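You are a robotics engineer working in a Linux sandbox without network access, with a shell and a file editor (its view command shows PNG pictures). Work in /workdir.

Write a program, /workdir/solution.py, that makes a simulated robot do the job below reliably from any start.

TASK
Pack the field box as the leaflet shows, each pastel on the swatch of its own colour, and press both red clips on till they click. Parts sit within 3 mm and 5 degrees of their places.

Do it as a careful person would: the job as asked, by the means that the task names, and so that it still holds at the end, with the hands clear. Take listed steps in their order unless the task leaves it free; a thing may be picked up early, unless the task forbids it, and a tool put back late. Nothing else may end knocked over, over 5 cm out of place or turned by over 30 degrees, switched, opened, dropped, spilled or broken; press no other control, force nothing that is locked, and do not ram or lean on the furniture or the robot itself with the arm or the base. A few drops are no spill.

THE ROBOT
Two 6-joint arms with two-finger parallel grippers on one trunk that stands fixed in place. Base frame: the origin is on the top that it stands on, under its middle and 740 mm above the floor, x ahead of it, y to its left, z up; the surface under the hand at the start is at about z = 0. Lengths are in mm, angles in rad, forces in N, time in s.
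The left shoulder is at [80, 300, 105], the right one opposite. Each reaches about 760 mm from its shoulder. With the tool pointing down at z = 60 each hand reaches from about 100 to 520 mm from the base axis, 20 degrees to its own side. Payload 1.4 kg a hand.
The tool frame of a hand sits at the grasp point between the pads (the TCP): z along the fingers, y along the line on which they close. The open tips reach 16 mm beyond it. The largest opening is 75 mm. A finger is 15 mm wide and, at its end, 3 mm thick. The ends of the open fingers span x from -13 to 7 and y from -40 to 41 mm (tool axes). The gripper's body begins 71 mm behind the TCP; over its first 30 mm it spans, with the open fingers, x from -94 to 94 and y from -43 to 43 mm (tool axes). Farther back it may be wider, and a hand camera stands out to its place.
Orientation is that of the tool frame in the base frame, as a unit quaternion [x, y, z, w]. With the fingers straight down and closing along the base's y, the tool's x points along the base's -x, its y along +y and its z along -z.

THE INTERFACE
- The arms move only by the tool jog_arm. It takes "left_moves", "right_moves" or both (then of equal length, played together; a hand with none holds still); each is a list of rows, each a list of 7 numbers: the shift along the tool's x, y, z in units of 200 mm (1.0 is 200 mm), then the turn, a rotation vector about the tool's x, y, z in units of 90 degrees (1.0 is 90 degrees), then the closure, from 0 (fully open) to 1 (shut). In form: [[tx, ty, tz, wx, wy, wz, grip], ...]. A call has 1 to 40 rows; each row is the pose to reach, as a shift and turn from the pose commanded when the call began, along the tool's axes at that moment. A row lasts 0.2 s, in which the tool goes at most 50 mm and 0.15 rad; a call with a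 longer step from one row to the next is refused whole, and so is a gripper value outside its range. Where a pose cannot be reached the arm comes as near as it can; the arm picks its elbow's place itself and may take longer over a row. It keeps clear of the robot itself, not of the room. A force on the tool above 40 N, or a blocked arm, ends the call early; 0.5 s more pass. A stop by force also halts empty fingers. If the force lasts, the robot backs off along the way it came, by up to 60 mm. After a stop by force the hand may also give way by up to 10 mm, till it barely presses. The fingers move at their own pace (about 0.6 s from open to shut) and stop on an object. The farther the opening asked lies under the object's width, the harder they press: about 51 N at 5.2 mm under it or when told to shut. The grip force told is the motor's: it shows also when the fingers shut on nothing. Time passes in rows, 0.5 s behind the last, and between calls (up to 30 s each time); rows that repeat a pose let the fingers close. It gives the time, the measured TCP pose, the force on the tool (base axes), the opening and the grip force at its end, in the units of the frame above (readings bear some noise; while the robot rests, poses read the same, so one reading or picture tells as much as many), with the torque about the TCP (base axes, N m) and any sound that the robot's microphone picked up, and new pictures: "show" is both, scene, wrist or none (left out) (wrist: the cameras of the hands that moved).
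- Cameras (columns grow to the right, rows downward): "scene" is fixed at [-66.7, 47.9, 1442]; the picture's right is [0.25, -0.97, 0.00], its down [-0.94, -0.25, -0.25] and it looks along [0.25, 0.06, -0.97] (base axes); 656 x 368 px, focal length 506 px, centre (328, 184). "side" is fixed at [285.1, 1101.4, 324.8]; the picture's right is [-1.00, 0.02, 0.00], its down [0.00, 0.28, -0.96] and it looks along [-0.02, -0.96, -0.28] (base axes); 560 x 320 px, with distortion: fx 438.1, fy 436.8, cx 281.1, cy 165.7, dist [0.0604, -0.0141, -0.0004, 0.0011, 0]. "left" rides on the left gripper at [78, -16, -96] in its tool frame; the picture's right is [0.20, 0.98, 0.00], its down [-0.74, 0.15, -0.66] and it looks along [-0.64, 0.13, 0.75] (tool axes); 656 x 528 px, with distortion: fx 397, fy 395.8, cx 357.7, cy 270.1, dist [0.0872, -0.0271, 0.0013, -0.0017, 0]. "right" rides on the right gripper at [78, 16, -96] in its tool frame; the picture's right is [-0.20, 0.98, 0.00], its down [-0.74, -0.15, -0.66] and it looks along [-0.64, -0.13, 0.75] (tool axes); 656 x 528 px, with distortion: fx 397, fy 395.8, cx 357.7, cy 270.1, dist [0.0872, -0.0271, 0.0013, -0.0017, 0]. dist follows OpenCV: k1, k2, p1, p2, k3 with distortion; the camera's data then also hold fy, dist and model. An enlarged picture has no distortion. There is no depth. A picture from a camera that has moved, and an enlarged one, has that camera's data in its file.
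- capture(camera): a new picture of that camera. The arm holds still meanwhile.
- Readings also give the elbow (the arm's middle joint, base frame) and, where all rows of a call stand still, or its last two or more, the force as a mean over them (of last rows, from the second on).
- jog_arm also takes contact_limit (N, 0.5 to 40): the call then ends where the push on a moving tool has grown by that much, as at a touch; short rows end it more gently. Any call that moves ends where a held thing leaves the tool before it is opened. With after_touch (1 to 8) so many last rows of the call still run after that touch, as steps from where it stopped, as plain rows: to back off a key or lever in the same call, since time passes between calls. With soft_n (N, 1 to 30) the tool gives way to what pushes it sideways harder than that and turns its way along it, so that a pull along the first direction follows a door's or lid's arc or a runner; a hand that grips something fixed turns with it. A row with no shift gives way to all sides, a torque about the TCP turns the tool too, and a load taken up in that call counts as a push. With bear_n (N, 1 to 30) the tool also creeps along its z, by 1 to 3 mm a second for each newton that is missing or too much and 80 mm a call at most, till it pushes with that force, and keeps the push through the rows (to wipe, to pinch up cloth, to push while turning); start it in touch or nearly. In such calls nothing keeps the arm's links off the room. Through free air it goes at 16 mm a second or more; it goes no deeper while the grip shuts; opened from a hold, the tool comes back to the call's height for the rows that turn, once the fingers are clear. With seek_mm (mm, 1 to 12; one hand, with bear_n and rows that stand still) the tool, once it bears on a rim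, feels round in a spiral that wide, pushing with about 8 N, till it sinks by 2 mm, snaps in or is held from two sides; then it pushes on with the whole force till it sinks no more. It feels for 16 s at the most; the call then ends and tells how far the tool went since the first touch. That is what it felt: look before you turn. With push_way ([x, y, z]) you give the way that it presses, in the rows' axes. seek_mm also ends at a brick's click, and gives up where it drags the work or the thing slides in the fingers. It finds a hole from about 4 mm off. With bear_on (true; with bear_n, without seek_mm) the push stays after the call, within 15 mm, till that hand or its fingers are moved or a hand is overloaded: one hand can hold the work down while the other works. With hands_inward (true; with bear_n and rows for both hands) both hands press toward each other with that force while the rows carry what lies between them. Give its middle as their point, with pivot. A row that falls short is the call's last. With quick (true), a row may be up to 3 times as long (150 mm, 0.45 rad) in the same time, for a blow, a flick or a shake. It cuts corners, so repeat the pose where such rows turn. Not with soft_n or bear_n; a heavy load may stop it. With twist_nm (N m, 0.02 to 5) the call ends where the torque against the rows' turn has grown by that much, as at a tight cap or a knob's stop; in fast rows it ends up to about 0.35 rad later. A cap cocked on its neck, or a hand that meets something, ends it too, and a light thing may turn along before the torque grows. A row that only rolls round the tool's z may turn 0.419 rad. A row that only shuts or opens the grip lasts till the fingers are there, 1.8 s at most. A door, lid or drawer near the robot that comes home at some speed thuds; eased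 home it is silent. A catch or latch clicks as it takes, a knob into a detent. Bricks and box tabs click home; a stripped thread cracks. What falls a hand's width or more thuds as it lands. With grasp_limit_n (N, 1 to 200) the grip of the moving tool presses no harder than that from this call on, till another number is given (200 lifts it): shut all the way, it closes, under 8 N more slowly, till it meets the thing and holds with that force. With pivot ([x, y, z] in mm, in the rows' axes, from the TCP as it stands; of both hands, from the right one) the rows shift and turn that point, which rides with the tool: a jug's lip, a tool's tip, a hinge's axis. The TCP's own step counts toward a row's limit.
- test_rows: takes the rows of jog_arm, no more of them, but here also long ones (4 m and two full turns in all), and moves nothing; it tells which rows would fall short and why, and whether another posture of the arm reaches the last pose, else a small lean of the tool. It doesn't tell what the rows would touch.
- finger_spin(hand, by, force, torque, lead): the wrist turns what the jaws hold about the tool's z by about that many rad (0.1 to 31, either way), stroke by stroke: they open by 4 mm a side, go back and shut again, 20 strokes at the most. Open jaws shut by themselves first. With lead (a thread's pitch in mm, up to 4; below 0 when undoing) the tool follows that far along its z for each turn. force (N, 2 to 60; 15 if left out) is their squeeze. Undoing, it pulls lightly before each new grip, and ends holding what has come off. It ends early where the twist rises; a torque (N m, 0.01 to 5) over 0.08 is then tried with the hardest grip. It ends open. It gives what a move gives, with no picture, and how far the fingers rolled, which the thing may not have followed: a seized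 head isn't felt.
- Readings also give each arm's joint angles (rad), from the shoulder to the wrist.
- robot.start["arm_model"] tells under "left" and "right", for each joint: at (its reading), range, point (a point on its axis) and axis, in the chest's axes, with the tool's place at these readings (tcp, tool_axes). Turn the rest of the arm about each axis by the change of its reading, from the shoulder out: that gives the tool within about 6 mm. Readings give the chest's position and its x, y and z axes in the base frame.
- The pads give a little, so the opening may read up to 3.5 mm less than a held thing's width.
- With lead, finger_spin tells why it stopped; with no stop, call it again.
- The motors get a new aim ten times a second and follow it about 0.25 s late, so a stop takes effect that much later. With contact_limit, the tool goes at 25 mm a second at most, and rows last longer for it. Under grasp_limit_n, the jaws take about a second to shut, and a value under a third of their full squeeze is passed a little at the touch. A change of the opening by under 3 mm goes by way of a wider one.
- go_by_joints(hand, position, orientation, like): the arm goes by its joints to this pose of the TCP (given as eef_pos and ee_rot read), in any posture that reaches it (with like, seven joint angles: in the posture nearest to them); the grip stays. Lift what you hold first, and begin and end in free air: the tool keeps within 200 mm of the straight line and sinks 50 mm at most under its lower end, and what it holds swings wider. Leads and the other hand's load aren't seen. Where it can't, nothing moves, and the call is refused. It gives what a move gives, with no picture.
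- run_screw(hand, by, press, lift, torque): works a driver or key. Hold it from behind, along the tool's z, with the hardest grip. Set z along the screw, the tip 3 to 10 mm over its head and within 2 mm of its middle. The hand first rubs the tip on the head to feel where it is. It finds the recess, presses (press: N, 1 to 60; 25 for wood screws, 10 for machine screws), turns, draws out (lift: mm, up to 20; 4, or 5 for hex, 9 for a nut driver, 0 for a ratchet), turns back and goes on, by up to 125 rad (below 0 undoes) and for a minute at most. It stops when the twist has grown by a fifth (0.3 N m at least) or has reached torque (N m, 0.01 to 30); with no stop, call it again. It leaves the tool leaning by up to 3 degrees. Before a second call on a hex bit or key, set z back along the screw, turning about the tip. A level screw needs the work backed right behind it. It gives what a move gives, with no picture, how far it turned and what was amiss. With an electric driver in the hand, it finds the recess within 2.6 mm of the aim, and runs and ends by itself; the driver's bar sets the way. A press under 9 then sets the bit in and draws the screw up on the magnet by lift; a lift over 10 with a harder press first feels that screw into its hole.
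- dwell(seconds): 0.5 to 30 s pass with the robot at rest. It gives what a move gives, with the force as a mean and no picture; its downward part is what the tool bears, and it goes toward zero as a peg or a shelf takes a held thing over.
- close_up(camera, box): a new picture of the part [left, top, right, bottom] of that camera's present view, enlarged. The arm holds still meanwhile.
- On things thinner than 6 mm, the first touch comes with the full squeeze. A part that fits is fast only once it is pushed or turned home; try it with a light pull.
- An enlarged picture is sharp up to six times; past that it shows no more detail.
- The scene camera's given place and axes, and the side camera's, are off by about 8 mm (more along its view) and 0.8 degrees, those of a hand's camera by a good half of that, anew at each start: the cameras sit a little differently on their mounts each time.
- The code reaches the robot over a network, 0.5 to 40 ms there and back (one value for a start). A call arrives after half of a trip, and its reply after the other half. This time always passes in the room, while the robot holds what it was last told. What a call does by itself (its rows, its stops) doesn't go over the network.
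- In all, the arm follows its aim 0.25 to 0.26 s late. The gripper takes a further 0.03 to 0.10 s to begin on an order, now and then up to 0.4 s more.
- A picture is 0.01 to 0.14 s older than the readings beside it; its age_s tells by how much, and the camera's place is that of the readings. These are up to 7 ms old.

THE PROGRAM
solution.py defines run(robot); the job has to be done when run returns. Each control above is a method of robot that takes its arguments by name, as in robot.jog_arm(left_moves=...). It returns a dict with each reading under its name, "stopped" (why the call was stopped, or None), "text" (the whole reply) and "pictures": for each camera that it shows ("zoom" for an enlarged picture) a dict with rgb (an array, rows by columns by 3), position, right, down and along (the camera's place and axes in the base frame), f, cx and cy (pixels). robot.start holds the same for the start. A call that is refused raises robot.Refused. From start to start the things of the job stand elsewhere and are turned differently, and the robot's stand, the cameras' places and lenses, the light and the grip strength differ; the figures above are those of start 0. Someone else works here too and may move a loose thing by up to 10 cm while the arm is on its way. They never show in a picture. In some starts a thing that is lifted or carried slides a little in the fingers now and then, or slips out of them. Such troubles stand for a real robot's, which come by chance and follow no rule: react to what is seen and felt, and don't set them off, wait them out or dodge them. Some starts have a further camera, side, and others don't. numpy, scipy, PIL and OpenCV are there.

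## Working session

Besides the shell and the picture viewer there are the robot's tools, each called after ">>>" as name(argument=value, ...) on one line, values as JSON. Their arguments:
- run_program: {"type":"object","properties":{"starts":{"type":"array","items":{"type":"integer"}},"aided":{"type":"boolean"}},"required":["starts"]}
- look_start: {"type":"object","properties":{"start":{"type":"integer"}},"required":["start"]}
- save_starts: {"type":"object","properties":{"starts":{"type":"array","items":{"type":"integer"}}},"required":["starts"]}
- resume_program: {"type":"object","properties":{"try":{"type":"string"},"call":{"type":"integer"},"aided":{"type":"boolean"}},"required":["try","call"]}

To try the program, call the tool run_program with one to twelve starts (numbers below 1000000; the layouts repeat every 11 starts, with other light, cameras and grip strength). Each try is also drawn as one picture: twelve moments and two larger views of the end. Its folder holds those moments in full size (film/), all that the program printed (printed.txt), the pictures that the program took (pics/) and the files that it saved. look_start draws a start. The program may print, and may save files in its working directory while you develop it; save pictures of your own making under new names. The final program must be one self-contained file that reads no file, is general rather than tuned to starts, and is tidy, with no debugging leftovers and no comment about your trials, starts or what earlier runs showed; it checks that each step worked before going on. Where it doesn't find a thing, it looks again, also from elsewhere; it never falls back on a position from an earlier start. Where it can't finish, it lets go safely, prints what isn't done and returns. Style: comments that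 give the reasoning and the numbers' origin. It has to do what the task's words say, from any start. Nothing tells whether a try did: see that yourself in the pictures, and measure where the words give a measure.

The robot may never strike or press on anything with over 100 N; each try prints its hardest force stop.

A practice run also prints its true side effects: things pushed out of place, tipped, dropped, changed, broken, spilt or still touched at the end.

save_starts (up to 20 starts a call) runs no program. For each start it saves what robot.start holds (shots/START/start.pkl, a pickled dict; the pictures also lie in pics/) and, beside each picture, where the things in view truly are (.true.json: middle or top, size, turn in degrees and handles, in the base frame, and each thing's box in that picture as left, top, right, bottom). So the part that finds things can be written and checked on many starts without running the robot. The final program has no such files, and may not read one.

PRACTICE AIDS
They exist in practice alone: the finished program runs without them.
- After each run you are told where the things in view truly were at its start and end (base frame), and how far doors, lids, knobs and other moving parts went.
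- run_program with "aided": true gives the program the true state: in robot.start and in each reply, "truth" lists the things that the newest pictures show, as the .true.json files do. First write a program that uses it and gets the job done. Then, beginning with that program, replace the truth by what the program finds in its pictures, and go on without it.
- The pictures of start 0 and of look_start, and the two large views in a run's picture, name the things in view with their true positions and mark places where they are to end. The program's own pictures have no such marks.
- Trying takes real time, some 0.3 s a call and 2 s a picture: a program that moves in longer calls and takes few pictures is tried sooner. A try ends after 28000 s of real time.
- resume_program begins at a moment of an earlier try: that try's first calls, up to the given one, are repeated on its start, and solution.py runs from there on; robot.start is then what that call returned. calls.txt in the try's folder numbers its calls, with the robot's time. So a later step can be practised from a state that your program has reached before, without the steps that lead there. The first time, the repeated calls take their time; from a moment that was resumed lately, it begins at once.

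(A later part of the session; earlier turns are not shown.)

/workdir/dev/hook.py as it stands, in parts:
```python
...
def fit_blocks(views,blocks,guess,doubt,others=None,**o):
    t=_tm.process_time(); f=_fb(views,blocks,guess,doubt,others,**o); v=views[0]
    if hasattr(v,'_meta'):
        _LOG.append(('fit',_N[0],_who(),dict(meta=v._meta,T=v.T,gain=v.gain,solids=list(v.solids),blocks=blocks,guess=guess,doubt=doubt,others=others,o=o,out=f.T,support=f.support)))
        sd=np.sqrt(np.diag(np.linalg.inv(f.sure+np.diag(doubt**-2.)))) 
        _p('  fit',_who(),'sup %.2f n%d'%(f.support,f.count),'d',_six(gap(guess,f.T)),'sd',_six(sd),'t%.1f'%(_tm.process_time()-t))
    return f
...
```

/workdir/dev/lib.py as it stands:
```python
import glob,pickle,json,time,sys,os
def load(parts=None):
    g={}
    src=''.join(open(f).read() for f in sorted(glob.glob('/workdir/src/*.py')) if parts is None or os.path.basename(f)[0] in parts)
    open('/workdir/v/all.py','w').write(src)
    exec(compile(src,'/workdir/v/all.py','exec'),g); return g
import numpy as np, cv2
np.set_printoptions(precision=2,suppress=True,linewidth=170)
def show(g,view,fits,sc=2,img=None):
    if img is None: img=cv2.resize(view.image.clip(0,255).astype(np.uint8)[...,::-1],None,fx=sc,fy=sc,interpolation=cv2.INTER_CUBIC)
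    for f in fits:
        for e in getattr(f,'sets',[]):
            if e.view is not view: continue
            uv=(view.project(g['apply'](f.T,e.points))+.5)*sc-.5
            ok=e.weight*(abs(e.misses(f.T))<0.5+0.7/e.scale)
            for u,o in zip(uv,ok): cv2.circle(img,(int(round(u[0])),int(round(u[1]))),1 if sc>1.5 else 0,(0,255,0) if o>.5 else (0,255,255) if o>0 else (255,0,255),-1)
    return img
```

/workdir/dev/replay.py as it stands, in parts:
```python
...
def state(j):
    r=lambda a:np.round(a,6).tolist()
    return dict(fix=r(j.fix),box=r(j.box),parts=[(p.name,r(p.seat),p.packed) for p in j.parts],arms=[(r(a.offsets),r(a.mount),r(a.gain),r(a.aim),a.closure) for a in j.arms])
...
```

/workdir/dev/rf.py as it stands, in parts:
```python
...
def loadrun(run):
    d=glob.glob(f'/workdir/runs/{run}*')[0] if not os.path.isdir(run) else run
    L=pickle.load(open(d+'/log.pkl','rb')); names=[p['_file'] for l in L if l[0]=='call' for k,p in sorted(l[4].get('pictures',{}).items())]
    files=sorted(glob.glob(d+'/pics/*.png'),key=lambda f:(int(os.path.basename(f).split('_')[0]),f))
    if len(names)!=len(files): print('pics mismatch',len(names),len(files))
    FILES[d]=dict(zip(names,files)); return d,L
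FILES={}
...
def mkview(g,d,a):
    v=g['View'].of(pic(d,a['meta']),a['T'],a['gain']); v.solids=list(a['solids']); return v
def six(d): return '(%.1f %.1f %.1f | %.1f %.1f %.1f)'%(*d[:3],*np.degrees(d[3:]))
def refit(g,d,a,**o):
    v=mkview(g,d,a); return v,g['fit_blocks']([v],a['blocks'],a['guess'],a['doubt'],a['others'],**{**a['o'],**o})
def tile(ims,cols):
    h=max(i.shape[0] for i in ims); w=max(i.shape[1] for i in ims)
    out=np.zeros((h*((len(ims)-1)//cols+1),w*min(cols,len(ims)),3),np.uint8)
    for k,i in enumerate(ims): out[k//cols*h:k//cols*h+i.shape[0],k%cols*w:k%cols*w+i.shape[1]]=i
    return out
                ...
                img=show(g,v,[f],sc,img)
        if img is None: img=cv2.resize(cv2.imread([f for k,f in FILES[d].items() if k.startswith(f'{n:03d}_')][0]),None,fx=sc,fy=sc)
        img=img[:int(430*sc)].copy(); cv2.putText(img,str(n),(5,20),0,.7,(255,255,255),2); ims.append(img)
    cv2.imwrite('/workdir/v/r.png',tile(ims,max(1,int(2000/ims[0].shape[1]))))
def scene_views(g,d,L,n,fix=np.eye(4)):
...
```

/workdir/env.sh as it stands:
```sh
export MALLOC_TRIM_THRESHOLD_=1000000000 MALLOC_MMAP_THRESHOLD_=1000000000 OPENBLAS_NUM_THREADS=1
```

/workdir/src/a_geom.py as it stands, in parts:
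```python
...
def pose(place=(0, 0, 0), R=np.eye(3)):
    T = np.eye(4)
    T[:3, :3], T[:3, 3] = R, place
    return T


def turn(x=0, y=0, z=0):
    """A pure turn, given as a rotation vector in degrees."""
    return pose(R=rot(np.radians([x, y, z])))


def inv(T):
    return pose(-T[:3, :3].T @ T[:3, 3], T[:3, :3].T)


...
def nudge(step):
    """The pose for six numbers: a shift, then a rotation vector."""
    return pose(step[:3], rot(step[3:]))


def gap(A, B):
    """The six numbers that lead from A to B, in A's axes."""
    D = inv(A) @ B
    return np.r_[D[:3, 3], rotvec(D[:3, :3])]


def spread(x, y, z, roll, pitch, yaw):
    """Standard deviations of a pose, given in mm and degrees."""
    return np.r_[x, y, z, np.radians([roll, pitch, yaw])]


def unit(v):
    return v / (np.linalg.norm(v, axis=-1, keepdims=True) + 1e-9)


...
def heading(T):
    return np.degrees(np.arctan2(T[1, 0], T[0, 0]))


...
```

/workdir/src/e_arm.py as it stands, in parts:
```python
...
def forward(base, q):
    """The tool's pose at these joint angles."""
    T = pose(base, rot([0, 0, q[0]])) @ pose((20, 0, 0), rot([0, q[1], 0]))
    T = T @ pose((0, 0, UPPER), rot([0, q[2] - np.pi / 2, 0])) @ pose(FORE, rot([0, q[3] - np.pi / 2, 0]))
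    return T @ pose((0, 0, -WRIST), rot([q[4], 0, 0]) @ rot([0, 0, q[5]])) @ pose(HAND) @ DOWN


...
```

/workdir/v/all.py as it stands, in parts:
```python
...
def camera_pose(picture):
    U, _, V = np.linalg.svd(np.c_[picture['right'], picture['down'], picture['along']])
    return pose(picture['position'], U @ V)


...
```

View /workdir/v/m.png

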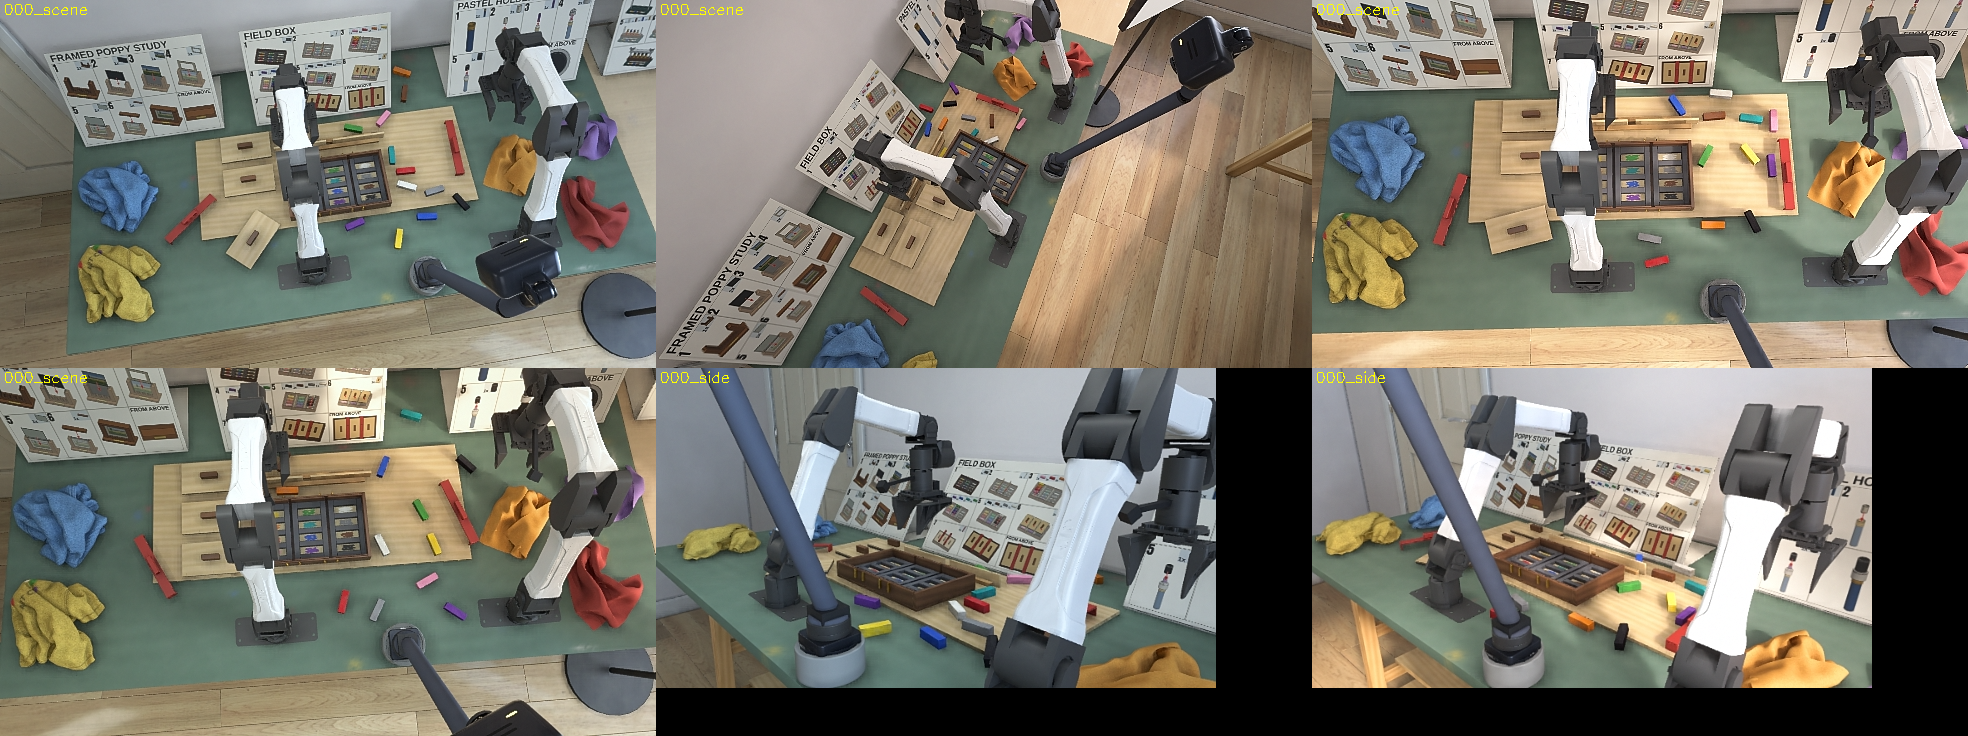

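```bash
cd /workdir && cat > dev/tr.sh <<'EOF'
#!/bin/bash
# tr.sh run from to
awk -v a=$2 -v b=$3 '{n=substr($1,2,length($1)-2)+0; if(n>=a&&n<=b)print}' /workdir/runs/$1*/trace.txt | grep -v "rest<" | sed -E 's/ sd \([^)]*\)//; s/ t[0-9]+\.[0-9]$//; s/<[a-z_]+ / /; s/\. +/ /g' | cut -c1-${4:-135}
EOF
cat > dev/ov.sh <<'EOF'
#!/bin/bash
# overview of a run: setbacks, surveys with missing parts, sounds, doubtful seats
for r in "$@"; do echo "== $r"; awk '/SETBACK|HEARD [^s]|Traceback|Error/ {print substr($0,1,100)} /survey box/ && !/missing \[\]/ {print substr($0,1,140)} /SEATED/ {if ($(NF-2)>2 || $(NF-1)>2.5 || $NF<0.7) print}' /workdir/runs/$r*/trace.txt; done
EOF
chmod +x dev/*.sh; dev/ov.sh 015_start1 015_start3 015_start4 | grep -v "right arm"; grep -h "survey box" runs/015_start2/trace.txt | head -3
```

```text
== 015_start1
[11] survey box [297.7 186.3  20.8] -90.3 missing ['divider 1', 'divider 2', 'pink pastel', 'red pastel', 'orange pastel', 'yellow pastel', 
[65] SEATED pink pastel 0.6 4.2 0.88
[74] SETBACK no arm gets at the orange pastel
[85] SETBACK no arm gets at the orange pastel
[90] SETBACK no arm gets at the orange pastel
[174] SETBACK the brown pastel is not where it was
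[180] SETBACK the brown pastel is not in sight
[207] SETBACK no arm gets at the orange pastel
[219] SETBACK no arm gets at the orange pastel
[224] SETBACK no arm gets at the orange pastel
[249] SETBACK the brown pastel is not in the fingers as it should be
[261] SETBACK the brown pastel is not in the fingers as it should be
[276] SEATED brown pastel 1.5 4.1 0.69
== 015_start3
[11] survey box [280.1 201.6  -6.9] -90.3 missing ['divider 1', 'divider 2', 'pink pastel', 'red pastel', 'orange pastel', 'yellow pastel', 
[51] SETBACK the fingers missed the divider 2
[69] SETBACK the fingers missed the divider 2
[87] SETBACK the left arm fell short of its aim
[211] SETBACK the fingers missed the teal pastel
[226] SETBACK the teal pastel is not where it was
[233] SETBACK the teal pastel is not in sight
[261] SEATED black pastel 1.6 4.4 0.64
[262] SETBACK the left arm fell short of its aim
[283] SETBACK the brown pastel is not in the fingers as it should be
[310] SEATED brown pastel 1.8 3.3 0.67
[353] SETBACK the white pastel does not go in
[383] SETBACK the left arm fell short of its aim
[398] SETBACK the teal pastel is not where it was
[405] SETBACK the teal pastel is not in sight
== 015_start4
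[11] survey box [314.7 207.2   0.8] -90.3 missing ['divider 1', 'divider 2', 'pink pastel', 'red pastel', 'orange pastel', 'yellow pastel', 
[137] SETBACK the teal pastel is not where it was
[152] SETBACK the teal pastel is not where it was
[158] SETBACK the teal pastel is not in sight
[191] SETBACK the black pastel is not where it was
[197] SETBACK the black pastel is not in sight
[283] SEATED black pastel 0.7 3.0 0.95
[13] survey box [249.8  93.3  12.9] -5.0 missing ['divider 1', 'divider 2', 'pink pastel', 'red pastel', 'orange pastel', 'yellow pastel', 'purple pastel', 'blue pastel', 'teal pastel', 'green pastel', 'black pastel', 'brown pastel', 'grey pastel', 'white pastel', 'cover 1', 'cover 2', 'cover 3', 'clip 1', 'clip 2']
[39] survey box [237.  102.1  11.4] 174.9 missing ['teal pastel']
[98] survey box [236.8 101.8  11.3] 174.9 missing ['teal pastel']
```

```bash
cd /workdir && dev/tr.sh 015_start1 59 65; dev/tr.sh 015_start1 173 174; dev/tr.sh 015_start1 244 249;  dev/tr.sh 015_start3 46 53; dev/tr.sh 015_start3 207 211; dev/tr.sh 015_start3 225 226; dev/tr.sh 015_start4 135 137; dev/tr.sh 015_start4 189 191
```

```text
[59] l pick n11 at [491 15 35.] err (-1.2 -0.1 1.4 | 0.0 0.1 0.0) F [ 1 0 -1.] w31.2 t188 
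[60] l grip n2 at [492 16 36.] err (0.1 0.1 1.8 | 0.0 -0.2 0.0) F [ 0 -0 1.] w16.3 t190 
[61] l insert n20 at [255 291 92.] err (0.3 0.4 -1.6 | 0.2 -0.2 0.2) F [ 1 -0 0.] w16.3 t195 
[61]   fit see_load sup 0.84 n40 d (-0.1 -0.3 -1.6 | 0.2 0.2 0.7)
[61]   fit see_box sup 0.75 n905 d (0.3 1.5 -0.1 | 0.2 -0.4 0.2)
[62] l lower n11 at [258 291 56.] err (1.0 0.9 -1.4 | -0.0 -0.0 0.1) F [-0 -0 -0.] w16.3 t198 
[62]   fit see_load sup 0.79 n38 d (0.0 0.1 -0.0 | -0.2 0.1 0.0)
[62]   fit see_box sup 0.70 n692 d (-0.3 -0.4 0.1 | -0.0 -0.3 -0.2)
[63] l lower n10 at [257 291 51.] err (0.6 0.5 5.5 | 0.1 -0.7 -0.1) F [-0 1 8.] w16.4 t201 
[63]   fit see_load sup 0.62 n39 d (-1.2 -0.2 -1.5 | -0.4 -0.9 0.0)
[63]   fit see_box sup 0.73 n662 d (0.1 0.5 -0.3 | 0.2 -0.3 0.0)
[64] l grip n2 at [258 291 48.] err (1.6 0.4 2.5 | -0.1 -0.1 0.0) F [1 0 1.] w25.3 t202 
[65] l insert n3 at [256 290 69.] err (-0.6 -0.9 -1.2 | -0.1 -0.0 -0.3) F [-1 0 -2.] w25.3 t203 
[65]   fit see_box sup 0.75 n830 d (1.1 -0.8 -0.1 | 0.2 -0.3 -0.0)
[65]   fit insert sup 0.88 n69 d (-0.6 -0.2 2.9 | -1.7 -2.2 0.2)
[65] SEATED pink pastel 0.6 4.2 0.88
[65] PACK red pastel
[65] CHOOSE red pastel left at [314 -14 8.] side 0 pitch 0 cost 0.0 open 31 room 15.6
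[173] r pick n22 at [569 -76 89.] err (-2.8 -1.4 -2.3 | -0.2 0.1 0.3) F [-6 -3 -2.] w36.8 t470 
[173]   fit sight sup 0.95 n74 d (4.2 0.4 7.4 | -1.6 -1.1 -0.1)
[174] r pick n10 at [576 -75 47.] err (0.1 0.0 0.8 | 0.0 -0.1 -0.2) F [0 1 0.] w36.8 t473 
[174]   fit sight sup 0.03 n75 d (-0.6 -0.0 -0.9 | 0.0 -0.1 -0.0)
[174] SETBACK the brown pastel is not where it was
[244] r pick n23 at [562 -70 97.] err (1.1 -0.8 7.5 | 0.4 -0.7 -0.1) F [-6 -2 -1.] w33.7 t618 
[244]   fit sight sup 1.00 n54 d (4.7 -0.9 2.7 | 1.3 -1.0 1.1)
[245] r pick n10 at [563 -72 38.] err (-1.6 0.0 -4.0 | -0.2 0.4 0.1) F [1 0 0.] w33.7 t621 
[245]   fit sight sup 0.71 n75 d (-0.9 -3.3 -4.3 | -0.0 0.0 0.3)
[246] r pick n11 at [563 -75 23.] err (0.5 -0.2 1.4 | -0.1 -0.1 0.1) F [1 0 0.] w33.7 t624 
[247] r grip n2 at [564 -75 26.] err (0.5 0.2 3.0 | 0.1 -0.2 -0.1) F [ 0 -1 -1.] w16.7 t626 
[249] r insert n23 at [283 86 96.] err (-0.9 -1.4 1.3 | 0.4 -0.5 -0.1) F [-1 -2 -1.] w16.7 t634 
[249]   fit see_load sup 0.35 n22 d (2.6 -0.1 4.6 | -0.0 0.4 0.1)
[249] SETBACK the brown pastel is not in the fingers as it should be
[46] l insert n2 at [259 254 61.] err (-1.5 -0.1 -2.6 | -0.1 0.2 0.1) F [ 0 0 -0.] w14.2 t155 
[46]   fit see_box sup 0.85 n1116 d (-0.1 -0.5 -0.5 | 0.1 0.3 0.1)
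[46]   fit insert sup 0.95 n56 d (-0.1 -0.1 0.7 | 0.1 -0.0 0.1)
[46] SEATED divider 1 0.3 0.7 0.95
[46] PACK divider 2
[46] CHOOSE divider 2 left at [428 121 8.] side 0 pitch 0 cost 0.0 open 20 room 34.0
[48] l pick n14 at [426 147 89.] err (0.1 1.1 2.1 | -0.1 -0.2 0.2) F [-1 1 -1.] w20.0 t161 
[48]   fit sight sup 0.94 n128 d (-4.4 2.4 7.3 | 3.8 1.0 0.4)
[49] l pick n9 at [425 150 70.] err (-0.6 -0.2 1.2 | 0.0 -0.1 0.0) F [ 1 -1 1.] w20.0 t164 
[49]   fit sight sup 0.69 n100 d (0.3 -0.6 -0.2 | 1.0 0.1 0.0)
[50] l pick n12 at [425 150 46.] err (0.4 0.2 -0.7 | 0.1 -0.0 -0.2) F [-0 -1 0.] w20.0 t167 
[51] l grip n2 at [426 150 46.] err (0.7 0.1 0.4 | -0.0 -0.1 0.0) F [-1 0 0.] w0.1 t168 
[51] SETBACK the fingers missed the divider 2
[52] l grip n2 at [426 150 46.] err (0.7 0.1 0.4 | -0.0 -0.1 0.0) F [0 0 0.] w0.1 t169 
[53] l grip n2 at [425 150 46.] err (0.6 -0.2 0.4 | -0.0 -0.1 -0.0) F [ 1 -0 -1.] w14.2 t170 
[207] l insert n2 at [269 211 60.] err (-0.3 1.0 -0.9 | 0.1 -0.2 -0.0) F [-3 -0 -2.] w25.2 t581 
[207]   fit see_box sup 0.70 n821 d (1.3 0.6 1.2 | -0.0 -0.7 -0.1)
[207]   fit insert sup 0.77 n65 d (0.5 0.9 0.1 | 2.5 0.1 -0.1)
[207] SEATED blue pastel 1.1 0.6 0.77
[207] PACK teal pastel
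[207] CHOOSE teal pastel left at [436 -87 8.] side 0 pitch -20 cost 5.8 open 34 room 47.4
[208] l pick n14 at [434 -84 91.] err (-1.1 -0.2 1.4 | -0.2 -0.2 -0.3) F [-4 4 -2.] w33.3 t585 
[208]   fit sight sup 1.00 n71 d (6.6 11.0 0.8 | 0.8 -1.4 0.1)
[209] l pick n10 at [443 -92 45.] err (-2.2 -0.8 -2.1 | 0.1 0.1 -0.2) F [-1 -1 -0.] w33.3 t588 
[209]   fit sight sup 0.44 n63 d (1.7 -6.5 1.3 | 0.2 0.3 0.2)
[210] l pick n11 at [440 -93 36.] err (1.5 -0.4 2.9 | -0.2 -0.1 -0.0) F [ 2 -2 0.] w33.3 t591 
[211] l grip n2 at [440 -93 34.] err (0.9 0.1 -1.1 | 0.1 -0.1 0.1) F [ 0 -1 1.] w0.1 t593 
[211] SETBACK the fingers missed the teal pastel
[226] l pick n40 at [438 -88 94.] err (-1.3 -1.6 8.5 | -0.9 -1.0 -0.3) F [-5 3 -2.] w34.1 t628 
[226]   fit sight sup 0.25 n54 d (4.3 3.3 0.1 | 0.1 -0.1 -0.9)
[226] SETBACK the teal pastel is not where it was
[136] r pick n22 at [ 598 -112 92.] err (4.8 -2.1 6.7 | 0.5 -1.3 -0.0) F [-5 -1 -2.] w34.4 t420 
[136]   fit sight sup 0.99 n71 d (-2.5 11.9 4.0 | 1.6 0.7 -0.9)
[137] r pick n10 at [ 603 -113 39.] err (-1.3 -0.9 -3.5 | -0.1 0.4 -0.3) F [-0 -0 -1.] w34.4 t423 
[137]   fit sight sup 0.16 n71 d (-0.0 2.3 2.5 | -0.4 -0.1 0.1)
[137] SETBACK the teal pastel is not where it was
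[189] survey box [298.5 199.6   3.1] -90.6 missing []
[189] PACK black pastel
[189] CHOOSE black pastel right at [ 446 -220 2.] side 180 pitch -10 cost 0.7 open 31 room 30.4
[190] r pick n16 at [ 443 -222 91.] err (-2.1 1.0 3.1 | -0.0 -0.1 -0.3) F [1 1 1.] w31.3 t552 
[190]   fit sight sup 0.85 n71 d (8.5 0.8 -4.0 | -2.5 -0.3 3.5)
[191] r pick n11 at [ 438 -230 38.] err (-1.6 -0.8 -0.1 | -0.1 0.1 -0.1) F [-1 -1 -1.] w31.3 t555 
[191]   fit sight sup 0.02 n73 d (-0.0 -0.7 -0.1 | 0.1 0.0 -0.1)
[191] SETBACK the black pastel is not where it was
```

```bash
cd /workdir && . ./env.sh && cat > dev/rr.py <<'EOF'
"""overlays across runs with logged results: rr.py run:n,n run:n ... [scale] ; crop to the top 430 rows"""
from rf import *
g=load('abcde'); sc=1.; ims=[]; args=sys.argv[1:]
if ':' not in args[-1]: sc=float(args.pop())
for a in args:
    r,ns=a.split(':'); d,L=loadrun(r)
    for n in map(int,ns.split(',')):
        img=None
        for l in L:
            if l[0]=='fit' and l[1]==n:
                v,f=refit(g,d,l[3]); img=show(g,v,[f],sc,img)
        if img is None: img=cv2.resize(cv2.imread([f for k,f in FILES[d].items() if k.startswith(f'{n:03d}_')][0]),None,fx=sc,fy=sc)
        img=img[:int(400*sc),int(80*sc):int(570*sc)].copy(); cv2.putText(img,r[-2:]+':'+str(n),(5,20),0,.7,(255,255,255),2); ims.append(img)
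cv2.imwrite('/workdir/v/r.png',tile(ims,max(1,int(2000/ims[0].shape[1]))))
EOF
python3 dev/rr.py 015_start1:173,174,63,65 015_start3:48,49,208,209 015_start4:136,137,190,191
```

```text
(no output)
```

View /workdir/v/r.png

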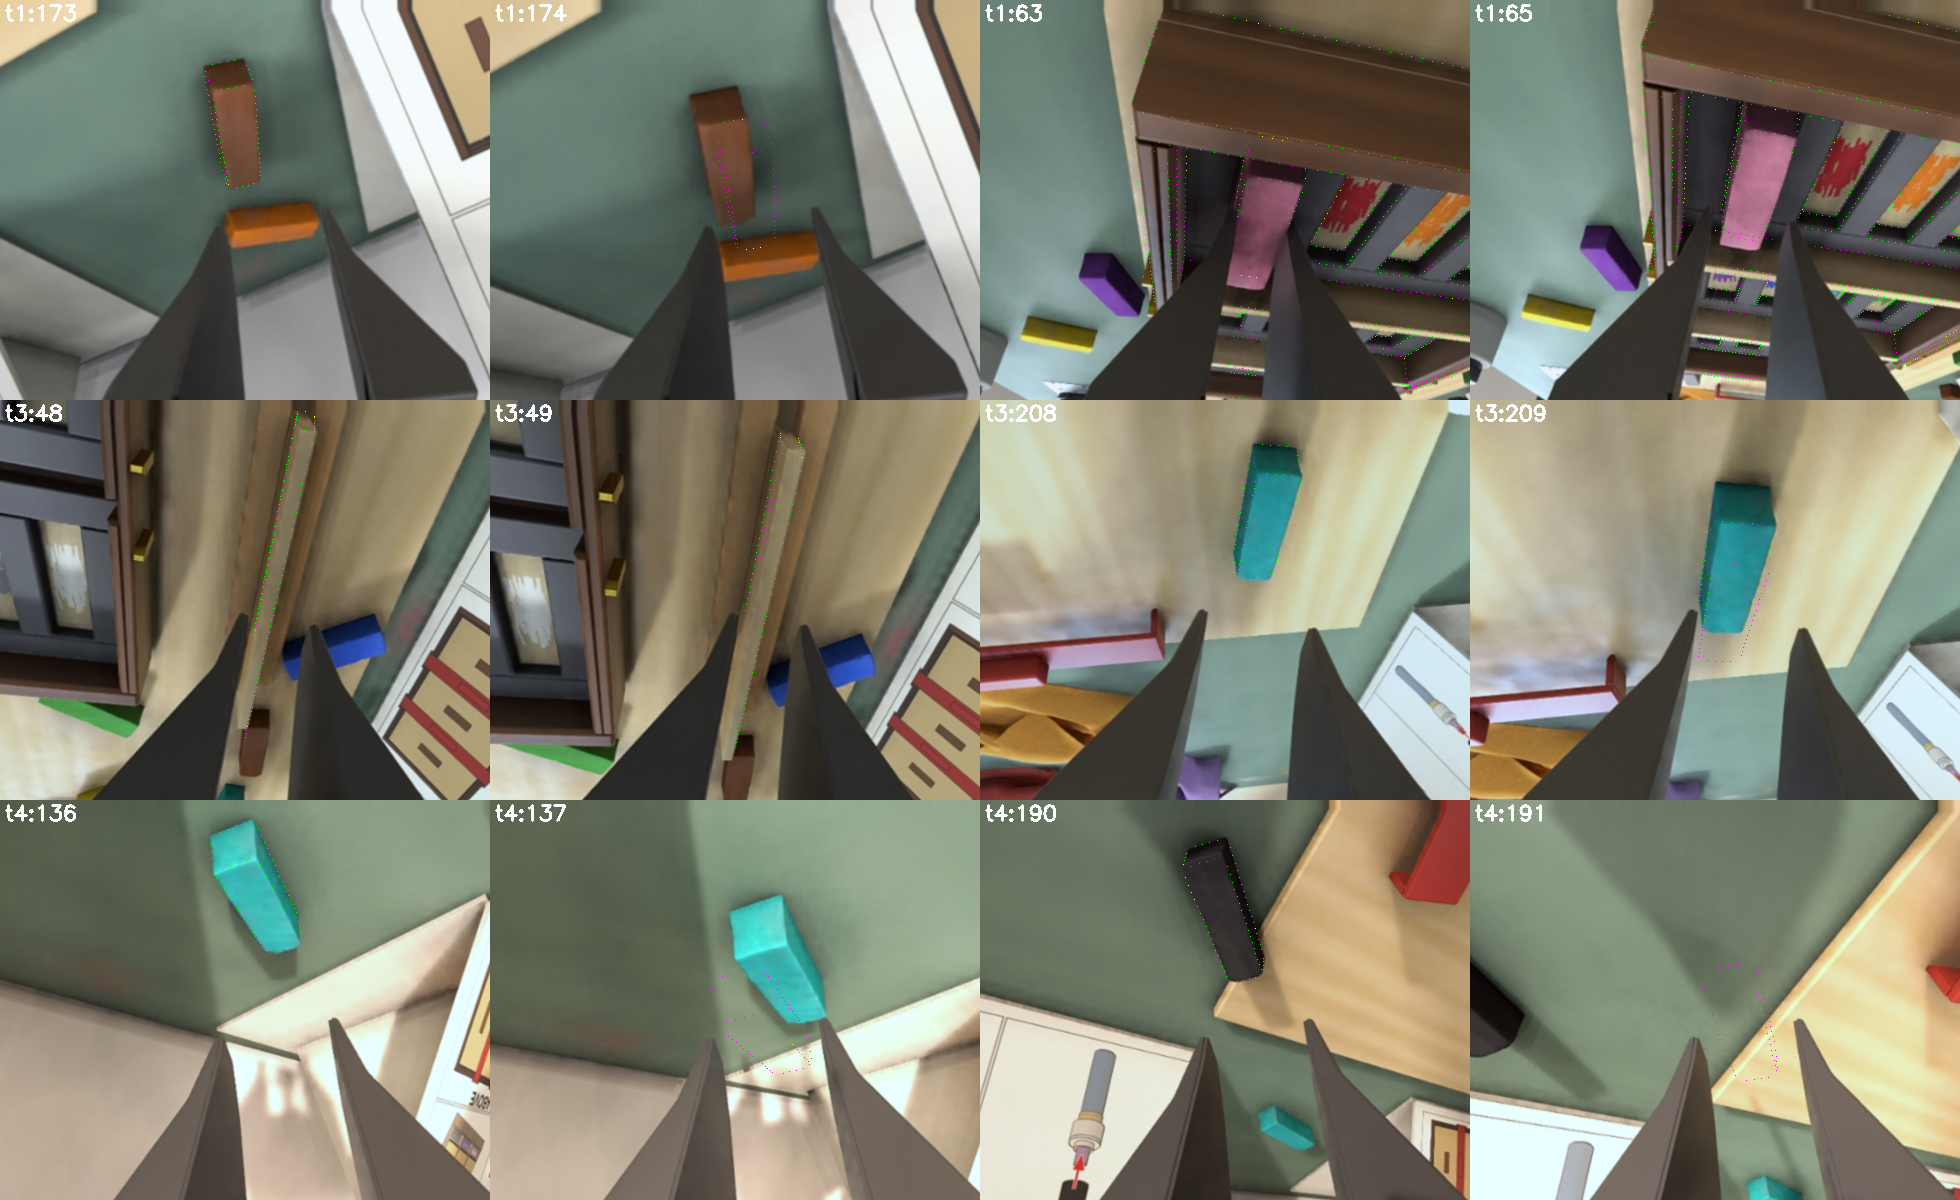

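```bash
cd /workdir && . ./env.sh && cat > dev/t29.py <<'EOF'
from rf import *
g=load('abcdefg'); globals().update({k:v for k,v in g.items() if k[0]!='_'})
rows=[]
for run in sys.argv[1:]:
    d,L=loadrun(run); st=int(d.split('start')[-1])%11
    tr=json.load(open(glob.glob(f'shots/{st}/pics/*scene.true.json')[0]))['things']
    past=[o for o in tr if 'pastel' in o['name']]
    calls={l[1]:l for l in L if l[0]=='call'}
    for l in L:
        if l[0]!='fit': continue
        a=l[3]; name=a['meta']['_file'][4:]
        if name not in('left','right'): continue
        R=calls[l[1]][4]; q=R[name+'_joint angles']; side=1 if name=='left' else -1
        q=np.array([-side*q[0],q[1],q[3],q[4],side*(q[5]-np.pi/2),side*q[6]])
        row=dict(run=run,n=l[1],arm=name,q=q,F=np.array(R[name+'_contact_force']),age=a['meta']['age_s'],camT=a['T'],rows=len(calls[l[1]][3].get(name+'_moves',[])),given=camera_pose(a['meta']))
        if len(a['blocks'])>30 and a['support']>.7 and st!=2:
            v,f=refit(g,d,dict(a,guess=a['out'],doubt=spread(2,2,4,2,2,1)),start=a['out'],reach=2)
            if f.count>300: rows.append(dict(row,kind='box',seen=inv(a['T'])@f.T,sure=f.sure,true=pose((297,200,8))@turn(z=-90)))
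        elif l[2].startswith('sight') and len(a['blocks'])==1 and a['blocks'][0,3]==28:
            v=mkview(g,d,a); f=max([fit_blocks([v],a['blocks'],a['guess']@pose((0,0,z)),spread(8,8,6,3,3,3)) for z in (0,-8,8)],key=lambda f:f.support)
            o=min(past,key=lambda o:np.linalg.norm(np.array(o['centre'][:2])-f.T[:2,3]))
            if f.support>.8 and np.linalg.norm(np.array(o['centre'][:2])-f.T[:2,3])<28 and abs((o['yaw']-heading(f.T)+90)%180-90)<8 and o['tilt']<1:
                yaw=o['yaw']+180*round((heading(f.T)-o['yaw'])/180)
                rows.append(dict(row,kind='pastel',seen=inv(a['T'])@f.T,sure=f.sure,true=pose((*o['centre'][:2],o['foot_top_z'][0]))@turn(z=yaw)))
pickle.dump(rows,open('v/cal.pkl','wb'))
for r in rows:
    if r['kind']=='pastel':
        T=r['camT']@r['seen']; s=1 if r['arm']=='left' else -1; u=unit((r['true'][:3,3]-[60,300*s,0])*[1,1,0]); e=T[:3,3]-r['true'][:3,3]
        rr=np.hypot(*(r['true'][:2,3]-[60,300*s]))
        if rr>460 and r['run'] in('015_start1','015_start3'): print(r['run'][-1],r['n'],r['arm'][0],'r%.0f'%rr,r['q'].round(2),'F',r['F'].round(),'age',r['age'],'rad %.1f tan %.1f z %.1f'%(e@u,np.cross(u,e)[2],e[2]))
EOF
python3 dev/t29.py 012_start0 015_start1 015_start2 015_start3 015_start4
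```

```text
1 57 l r514 [-0.55  0.94  0.6   1.27 -0.09 -0.22] F [ 3. -0.  2.] age 0.023 rad 6.2 tan -9.7 z 2.1
1 58 l r514 [-0.55  0.87  0.9   1.05 -0.09 -0.22] F [ 0. -1. -0.] age 0.034 rad 4.6 tan -8.1 z 4.2
1 173 r r569 [ 0.41  0.92  0.63  1.04  0.   -0.56] F [-6. -3. -2.] age 0.038 rad -1.2 tan -14.2 z 7.5
1 174 r r569 [ 0.42  1.01  0.62  1.   -0.03 -0.57] F [0. 1. 0.] age 0.026 rad -9.6 tan -13.9 z -3.8
1 244 r r569 [ 0.45  0.95  0.54  1.14 -0.15 -0.79] F [-6. -2. -1.] age 0.034 rad -2.8 tan -16.2 z 3.2
1 245 r r569 [ 0.45  1.    0.67  1.03 -0.13 -0.76] F [1. 0. 0.] age 0.035 rad -9.1 tan -15.2 z -4.2
3 172 l r486 [-1.03  0.86  0.7   1.49 -0.03 -1.48] F [-1.  2. -1.] age 0.091 rad -6.1 tan 4.4 z -7.8
3 173 l r486 [-1.02  0.9   0.8   1.37 -0.04 -1.48] F [-1.  1.  0.] age 0.079 rad -7.1 tan 2.6 z -8.2
3 183 l r512 [-1.19  0.82  0.8   1.39  0.13 -1.94] F [-1.  1. -1.] age 0.093 rad -4.5 tan 3.9 z -7.4
3 184 l r512 [-1.18  0.86  0.91  1.25  0.12 -1.94] F [ 0. -1. -0.] age 0.108 rad -5.8 tan 3.6 z -7.8
3 196 l r473 [-0.5   0.66  1.02  1.22  0.24  1.03] F [-2.  1.  0.] age 0.089 rad -10.3 tan 7.9 z -11.1
3 197 l r473 [-0.5   0.68  1.18  1.04  0.23  1.03] F [0. 1. 0.] age 0.101 rad -12.6 tan 6.5 z -10.6
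3 208 l r553 [-0.83  0.94  0.54  1.24 -0.2  -0.9 ] F [-4.  4. -2.] age 0.1 rad -0.2 tan 6.0 z 0.2
3 209 l r553 [-0.82  0.98  0.64  1.1  -0.21 -0.9 ] F [-1. -1. -0.] age 0.095 rad -6.9 tan 5.7 z -8.1
3 276 l r498 [-0.71  0.96  0.51  1.44 -0.12 -0.77] F [ 0. -2. -1.] age 0.098 rad -1.9 tan 6.8 z -0.7
3 277 l r498 [-0.7   1.04  0.52  1.4  -0.14 -0.78] F [ 2. -2.  0.] age 0.103 rad -6.4 tan 6.8 z -8.2
3 338 r r526 [0.52 1.   0.42 1.42 0.29 0.92] F [2. 1. 2.] age 0.077 rad 0.8 tan 12.3 z -10.4
3 339 r r526 [0.5  0.97 0.7  1.23 0.3  0.92] F [ 1.  1. -0.] age 0.082 rad 0.9 tan 9.8 z -9.7
3 397 l r553 [-0.65  0.98  0.55  1.41 -0.33  1.92] F [-6.  4. -2.] age 0.107 rad 7.6 tan 8.3 z 6.3
3 398 l r553 [-0.72  1.05  0.51  1.33 -0.09  1.95] F [-2.  1. -1.] age 0.081 rad -1.5 tan 7.8 z -8.3
```

```bash
cd /workdir && . ./env.sh && cat > dev/t30.py <<'EOF'
from rf import *
g=load('abcdefg'); globals().update({k:v for k,v in g.items() if k[0]!='_'})
from scipy.optimize import least_squares
rows=[r for r in pickle.load(open('v/cal.pkl','rb')) if np.linalg.norm(r['F'])<3.6]
keys=sorted({(r['run'],r['arm']) for r in rows}); mounts={}
for run in {k[0] for k in keys}:
    d,L=loadrun(run); s=[l for l in L if l[0]=='state']
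    S=s[0][2] if s else eval(open('v/state.py').read()[7:])
    for a,name in zip(S['arms'],('left','right')): mounts[run,name]=(np.array(a[0]),np.array(a[1]))
    print(run,'box',np.array(S['box'])[:3,3].round(1),np.degrees(np.array(S['box'])[:2,2]).round(1),round(heading(np.array(S['box'])),1))
def feats(q):
    p1=q[1]; p2=q[1]+q[2]-np.pi/2; p3=q[1]+q[2]+q[3]-np.pi
    l1=264*np.sin(p1); l2=245*np.cos(p2)+60*np.sin(p2); l3=-(74+80)*np.sin(p3)
    return np.array([(2.2*l1+1.6*l2+l3)/500,(1.6*l2+l3)/500,l3/100,np.sin(q[4])])
for r in rows:
    r['f']=feats(r['q']); C=np.linalg.inv(r['sure']+np.diag(spread(20,20,20,10,10,10)**-2.))+np.diag(spread(1,1,1,.3,.3,.3)**2)
    r['W']=np.linalg.cholesky(np.linalg.inv(C)).T
def fit(key,mode):
    R=[r for r in rows if (r['run'],r['arm'])==key]
    box=[r for r in R if r['kind']=='box']; R=[r for r in R if r['kind']!='box']+box[:5]+box[5::3]
    base=np.array([60,300*(1 if key[1]=='left' else -1),105.]); M=mounts[key][1]
    sd=np.r_[[.05]*6,spread(2,2,2,.5,.5,.5)*(1 if 'm' in mode else 1e-3),np.array([.03]*4)*(1 if 'c' in mode else 1e-4),spread(8,8,8,.5,.5,.01)*(1 if 'b' in mode else 1e-3),np.array([.02]*6)*(1 if 's' in mode else 1e-4)]
    def err(x,r):
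        q=r['q']*(1+x[22:28])+x[:6]; q[1:5]+=x[12:16]*r['f']
        return gap(r['true'],pose(base)@nudge(x[16:22])@forward(np.zeros(3),q)@M@nudge(x[6:12])@r['seen'])
    x=least_squares(lambda u:np.concatenate([u]+[r['W']@err(u*sd,r) for r in R]),np.zeros(len(sd)),loss='soft_l1').x*sd
    E=np.array([err(x,r) for r in R]); p=np.array([r['kind']=='pastel' for r in R])
    print(key[0][-1],key[1][0],mode.ljust(4),'n',(~p).sum(),p.sum(),'box',E[~p,:3].std(0).round(1),'past',np.sqrt((E[p,:3]**2).mean(0)).round(1) if p.any() else '','off',np.degrees(x[:6]).round(1),*(['c',np.degrees(x[12:16]).round(1)] if 'c' in mode else []),*(['m',six(x[6:12])] if 'm' in mode else []),*(['b',six(x[16:22])] if 'b' in mode else []),*(['s',(x[22:28]*100).round(1)] if 's' in mode else []))
for key in keys:
    if key[1]=='left' and key[0][-1]!='2':
        print('used',np.degrees(mounts[key][0]).round(1))
        for mode in sys.argv[1:]: fit(key,mode)
EOF
python3 dev/t30.py - c m b s cm
```

```text
012_start0 box [293.1 198.1   7.9] [0.5 0.7] -90.6
015_start4 box [299.  199.9   3.2] [ 0.3 -0.2] -90.6
015_start3 box [287.4 206.3   0.7] [1.2 0.1] -88.7
015_start1 box [302.5 194.4   9.7] [0.5 0.2] -91.4
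015_start2 box [237.  102.1  11.4] [-3.9  2. ] 174.9
used [ 1.  -0.   0.   1.4 -2.8 -4.1]
0 l -    n 23 15 box [2.  1.5 1.1] past [2.7 2.6 2.3] off [ 1.4  0.8 -0.6  1.2 -2.7 -4.5]
0 l c    n 23 15 box [2.1 1.4 1. ] past [2.8 2.5 2.1] off [ 1.4  0.9 -1.5  1.2 -2.7 -4.5] c [-0.1  1.1  0.1  0.6]
0 l m    n 23 15 box [2.1 1.5 0.9] past [2.8 2.6 2. ] off [ 1.4  0.6 -0.9  1.6 -2.6 -4.4] m (0.3 -0.9 2.0 | 0.2 -0.2 -0.1)
0 l b    n 23 15 box [0.7 0.9 0.7] past [1.1 1.  0.9] off [ 0.8  0.3  0.   1.4 -3.  -3.9] b (6.3 1.2 -1.2 | 0.2 -0.5 0.0)
0 l s    n 23 15 box [1.7 1.3 1. ] past [2.7 2.1 2.1] off [ 1.1  0.9  0.5  2.1 -2.6 -4.4] s [-0.5 -1.3 -1.1 -1.5  0.6  0.1]
0 l cm   n 23 15 box [2.1 1.3 0.8] past [2.8 2.5 2. ] off [ 1.4  0.3 -1.5  1.3 -2.6 -4.5] c [0.1 1.1 0.2 1.1] m (0.4 -0.2 1.6 | 0.4 -0.2 -0.1)
used [-1.5 -0.  -0.7 -1.4 -0.  -1.9]
1 l -    n 24 18 box [1.9 1.  1.4] past [2.8 2.7 3.3] off [-1.1 -0.9  0.8 -1.7  0.2 -0.9]
1 l c    n 24 18 box [1.5 0.8 0.9] past [2.9 2.7 2. ] off [-1.1 -2.3  3.9 -1.8  0.2 -0.9] c [ 1.  -3.5  1.2 -1.5]
1 l m    n 24 18 box [1.5 1.  1.2] past [2.3 2.8 2.6] off [-0.7 -0.6  1.9 -3.  -0.1 -0.9] m (-1.9 5.0 -4.4 | 0.2 0.1 0.6)
1 l b    n 24 18 box [0.7 0.7 0.9] past [1.1 0.8 1.1] off [-0.   0.3  0.  -2.2 -0.1 -1.9] b (-9.1 -1.1 1.3 | 0.2 -0.5 -0.0)
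1 l s    n 24 18 box [1.  0.9 0.9] past [2.2 2.5 2.1] off [-0.7 -1.6  0.4 -1.6  0.1 -1.1] s [ 0.9  2.4  0.6 -0.2 -1.8  0.1]
1 l cm   n 24 18 box [1.5 1.  0.9] past [2.1 2.5 1.9] off [-0.8 -2.7  4.  -2.5 -0.  -1.1] c [ 1.1 -2.6  1.  -1.2] m (-1.1 4.0 -0.7 | 0.3 0.0 0.3)
used [ 0.9  0.8  1.5  1.3  2.1 -0.2]
3 l -    n 28 16 box [3.9 1.4 2.6] past [4.  4.3 3. ] off [ 0.1  1.7 -1.4  2.2  2.7 -0.9]
3 l c    n 28 16 box [3.9 1.4 2.4] past [4.4 4.4 2.6] off [ 0.2  2.3 -1.2  2.1  2.7 -1. ] c [-0.4 -0.4  0.8  0.7]
3 l m    n 28 16 box [3.7 1.7 2.2] past [4.  4.2 2.5] off [ 0.2  1.3 -2.3  3.3  2.6 -0.9] m (-0.1 -2.9 4.4 | 0.5 -0.0 0.0)
3 l b    n 28 16 box [0.9 0.9 0.9] past [1.4 1.7 2.4] off [-0.7  1.  -0.6  3.4  2.1 -0.1] b (10.9 -0.3 -5.8 | -0.0 -1.3 -0.0)
3 l s    n 28 16 box [3.2 1.3 2.3] past [4.5 3.5 2.8] off [-0.4  2.  -0.3  2.4  2.7 -0.7] s [-1.2 -2.  -1.2 -0.4  0.8  0.2]
3 l cm   n 28 16 box [3.7 1.5 2.1] past [4.3 4.3 2.4] off [ 0.2  1.8 -1.6  3.   2.7 -0.9] c [-0.3 -0.8  1.2  0.5] m (-0.1 -2.4 3.4 | 0.5 -0.0 0.0)
used [-0.4  0.3  0.5 -1.3  0.2 -0.8]
4 l -    n 24 16 box [0.9 0.7 0.9] past [2.5 2.3 5.7] off [-0.3 -0.5  0.4 -0.7  0.2 -0.3]
4 l c    n 24 16 box [0.7 0.7 0.6] past [2.6 2.4 4.9] off [-0.3 -1.4  2.  -0.9  0.2 -0.2] c [ 0.7 -1.7  0.8 -0.5]
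4 l m    n 24 16 box [0.6 0.5 0.8] past [2.4 2.2 5.6] off [-0.2 -0.3  1.  -1.4  0.1 -0.3] m (-0.8 2.4 -2.4 | -0.0 0.0 0.2)
4 l b    n 24 16 box [0.8 0.7 0.4] past [2.6 2.4 3.8] off [-0.1  1.1 -0.  -0.9  0.  -0.5] b (-3.8 0.0 -0.2 | -0.1 -1.3 -0.0)
4 l s    n 24 16 box [0.7 0.8 0.6] past [2.6 2.4 4.9] off [-0.3 -0.8  0.5 -0.3  0.2 -0.3] s [ 0.1  1.3  0.  -0.7 -0.7  0. ]
4 l cm   n 24 16 box [0.5 0.5 0.6] past [2.4 2.3 4.9] off [-0.3 -1.5  2.3 -1.2  0.2 -0.3] c [ 0.8 -1.6  0.8 -0.5] m (-0.3 1.7 -0.6 | 0.1 -0.1 0.0)
```

```bash
cd /workdir && . ./env.sh && dev/tr.sh 015_start3 84 87 | grep -v fit; dev/tr.sh 015_start3 280 283; dev/tr.sh 015_start3 343 353 120 | grep -v see_box; python3 dev/rr.py 015_start1:249,261,276 015_start3:283,310,261,343,345,353 015_start4:283 015_start3:207 012_start0:191
```

```text
[84] l insert n18 at [268 160 103.] err (1.3 -0.0 -0.3 | -0.3 0.1 0.3) F [ 1 -0 0.] w5.0 t245 
[85] l lower n10 at [268 162 79.] err (-0.7 -0.3 2.8 | -0.3 0.1 0.6) F [-1 0 0.] w5.0 t248 
[86] l lower n9 at [268 162 77.] err (-0.3 -1.6 1.0 | -0.5 -0.0 0.3) F [ 0 -1 2.] w5.0 t251 
[87] l lower n16 at [266 162 63.] err (-1.5 -2.0 24.9 | -1.7 -0.5 0.5) F [ 2 1 17.] w5.0 t255 
[87] SETBACK the left arm fell short of its aim
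[280] l insert n14 at [275 115 95.] err (0.7 -1.4 0.7 | 0.3 -0.2 0.4) F [ 0 -1 -0.] w16.0 t762 
[280]   fit see_load sup 0.48 n39 d (0.8 -0.8 -2.3 | 1.1 -0.6 1.3)
[280]   fit see_box sup 0.76 n667 d (0.4 -0.8 -0.1 | 0.1 -0.4 -0.1)
[281] l lower n11 at [275 114 50.] err (-0.1 -2.7 -0.7 | -0.2 0.1 0.1) F [ 0 -1 -0.] w16.0 t765 
[281]   fit see_load sup 0.64 n39 d (0.4 -0.3 0.6 | 0.3 0.2 0.7)
[281]   fit see_box sup 0.70 n608 d (-1.5 -1.1 0.1 | 0.3 -0.4 0.2)
[282] l lower n9 at [274 116 50.] err (-0.0 -2.5 0.4 | -0.6 -0.0 -0.1) F [-1 0 -0.] w16.0 t767 
[282]   fit see_load sup 0.56 n30 d (-0.7 -0.2 -0.0 | 0.1 -0.1 0.7)
[282]   fit see_box sup 0.71 n614 d (-0.7 -0.1 0.0 | 0.2 -0.3 0.2)
[283] l lower n10 at [274 117 44.] err (-0.8 -1.2 7.0 | -0.7 -0.3 0.1) F [-2 -0 3.] w16.1 t770 
[283]   fit see_load sup 0.32 n33 d (-0.3 -0.1 0.1 | -0.0 -0.0 0.3)
[283] SETBACK the brown pastel is not in the fingers as it should be
[343] r lower n11 at [340 114 49.] err (0.2 0.7 0.4 | -0.0 -0.2 0.0) F [ 0 0 -0.] w15.8 t926 
[343]   fit see_load sup 0.82 n36 d (-0.1 -0.0 -0.0 | -0.1 -0.0 0.1)
[344] r lower n9 at [341 114 49.] err (-0.0 0.2 0.5 | -0.0 0.1 -0.0) F [-4 -3 -2.] w15.8 t929 
[344]   fit see_load sup 0.85 n37 d (-0.0 -0.1 -0.0 | -0.2 0.2 0.1)
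[345] r lower n9 at [341 114 47.] err (0.5 -0.5 -2.4 | -0.0 -0.1 -0.2) F [-0 -1 -1.] w15.8 t931 
[345]   fit see_load sup 0.85 n35 d (-0.1 0.0 -0.1 | -0.1 0.1 0.1)
[346] r lower n9 at [342 112 50.] err (0.8 -0.9 2.1 | -0.2 0.1 0.0) F [-0 -1 -0.] w15.8 t934 
[346]   fit see_load sup 0.84 n36 d (-0.2 -0.0 -0.0 | 0.0 -0.0 0.0)
[347] r lower n10 at [340 113 45.] err (-0.7 0.5 9.4 | 0.8 -0.3 -0.2) F [-1 -1 2.] w16.0 t937 
[347]   fit see_load sup 0.81 n37 d (-0.3 -0.0 0.1 | -0.1 0.2 0.0)
[348] r lower n9 at [338 112 48.] err (-1.4 -0.1 -0.2 | 0.2 -0.1 -0.1) F [-1 -0 -0.] w16.0 t940 
[348]   fit see_load sup 0.89 n37 d (0.1 0.1 -0.2 | 0.0 0.5 0.0)
[349] r lower n9 at [340 115 49.] err (-0.4 1.3 0.0 | -0.2 0.0 0.2) F [1 1 0.] w16.0 t942 
[349]   fit see_load sup 0.82 n36 d (-0.2 0.0 -0.0 | 0.1 -0.0 0.0)
[350] r lower n10 at [339 116 46.] err (-0.2 2.6 10.3 | 1.4 -0.3 -0.1) F [2 1 3.] w16.0 t945 
[350]   fit see_load sup 0.89 n37 d (-0.1 0.0 -0.1 | 0.0 0.4 0.1)
[351] r lower n9 at [340 114 48.] err (0.6 -0.1 -0.8 | 0.2 0.1 -0.0) F [-4 -5 -1.] w16.0 t948 
[351]   fit see_load sup 0.87 n37 d (-0.1 0.0 0.1 | 0.1 -0.0 -0.1)
[352] r lower n9 at [340 114 49.] err (-0.2 0.4 0.2 | 0.0 -0.1 -0.1) F [-0 -0 -1.] w16.0 t950 
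[352]   fit see_load sup 0.85 n36 d (-0.1 -0.0 -0.1 | -0.0 -0.0 0.1)
[353] r lower n10 at [340 114 46.] err (-0.5 1.5 9.8 | 1.0 -0.4 0.0) F [1 1 2.] w16.0 t953 
[353]   fit see_load sup 0.88 n37 d (-0.0 0.0 -0.1 | -0.0 0.2 -0.0)
[353] SETBACK the white pastel does not go in
```

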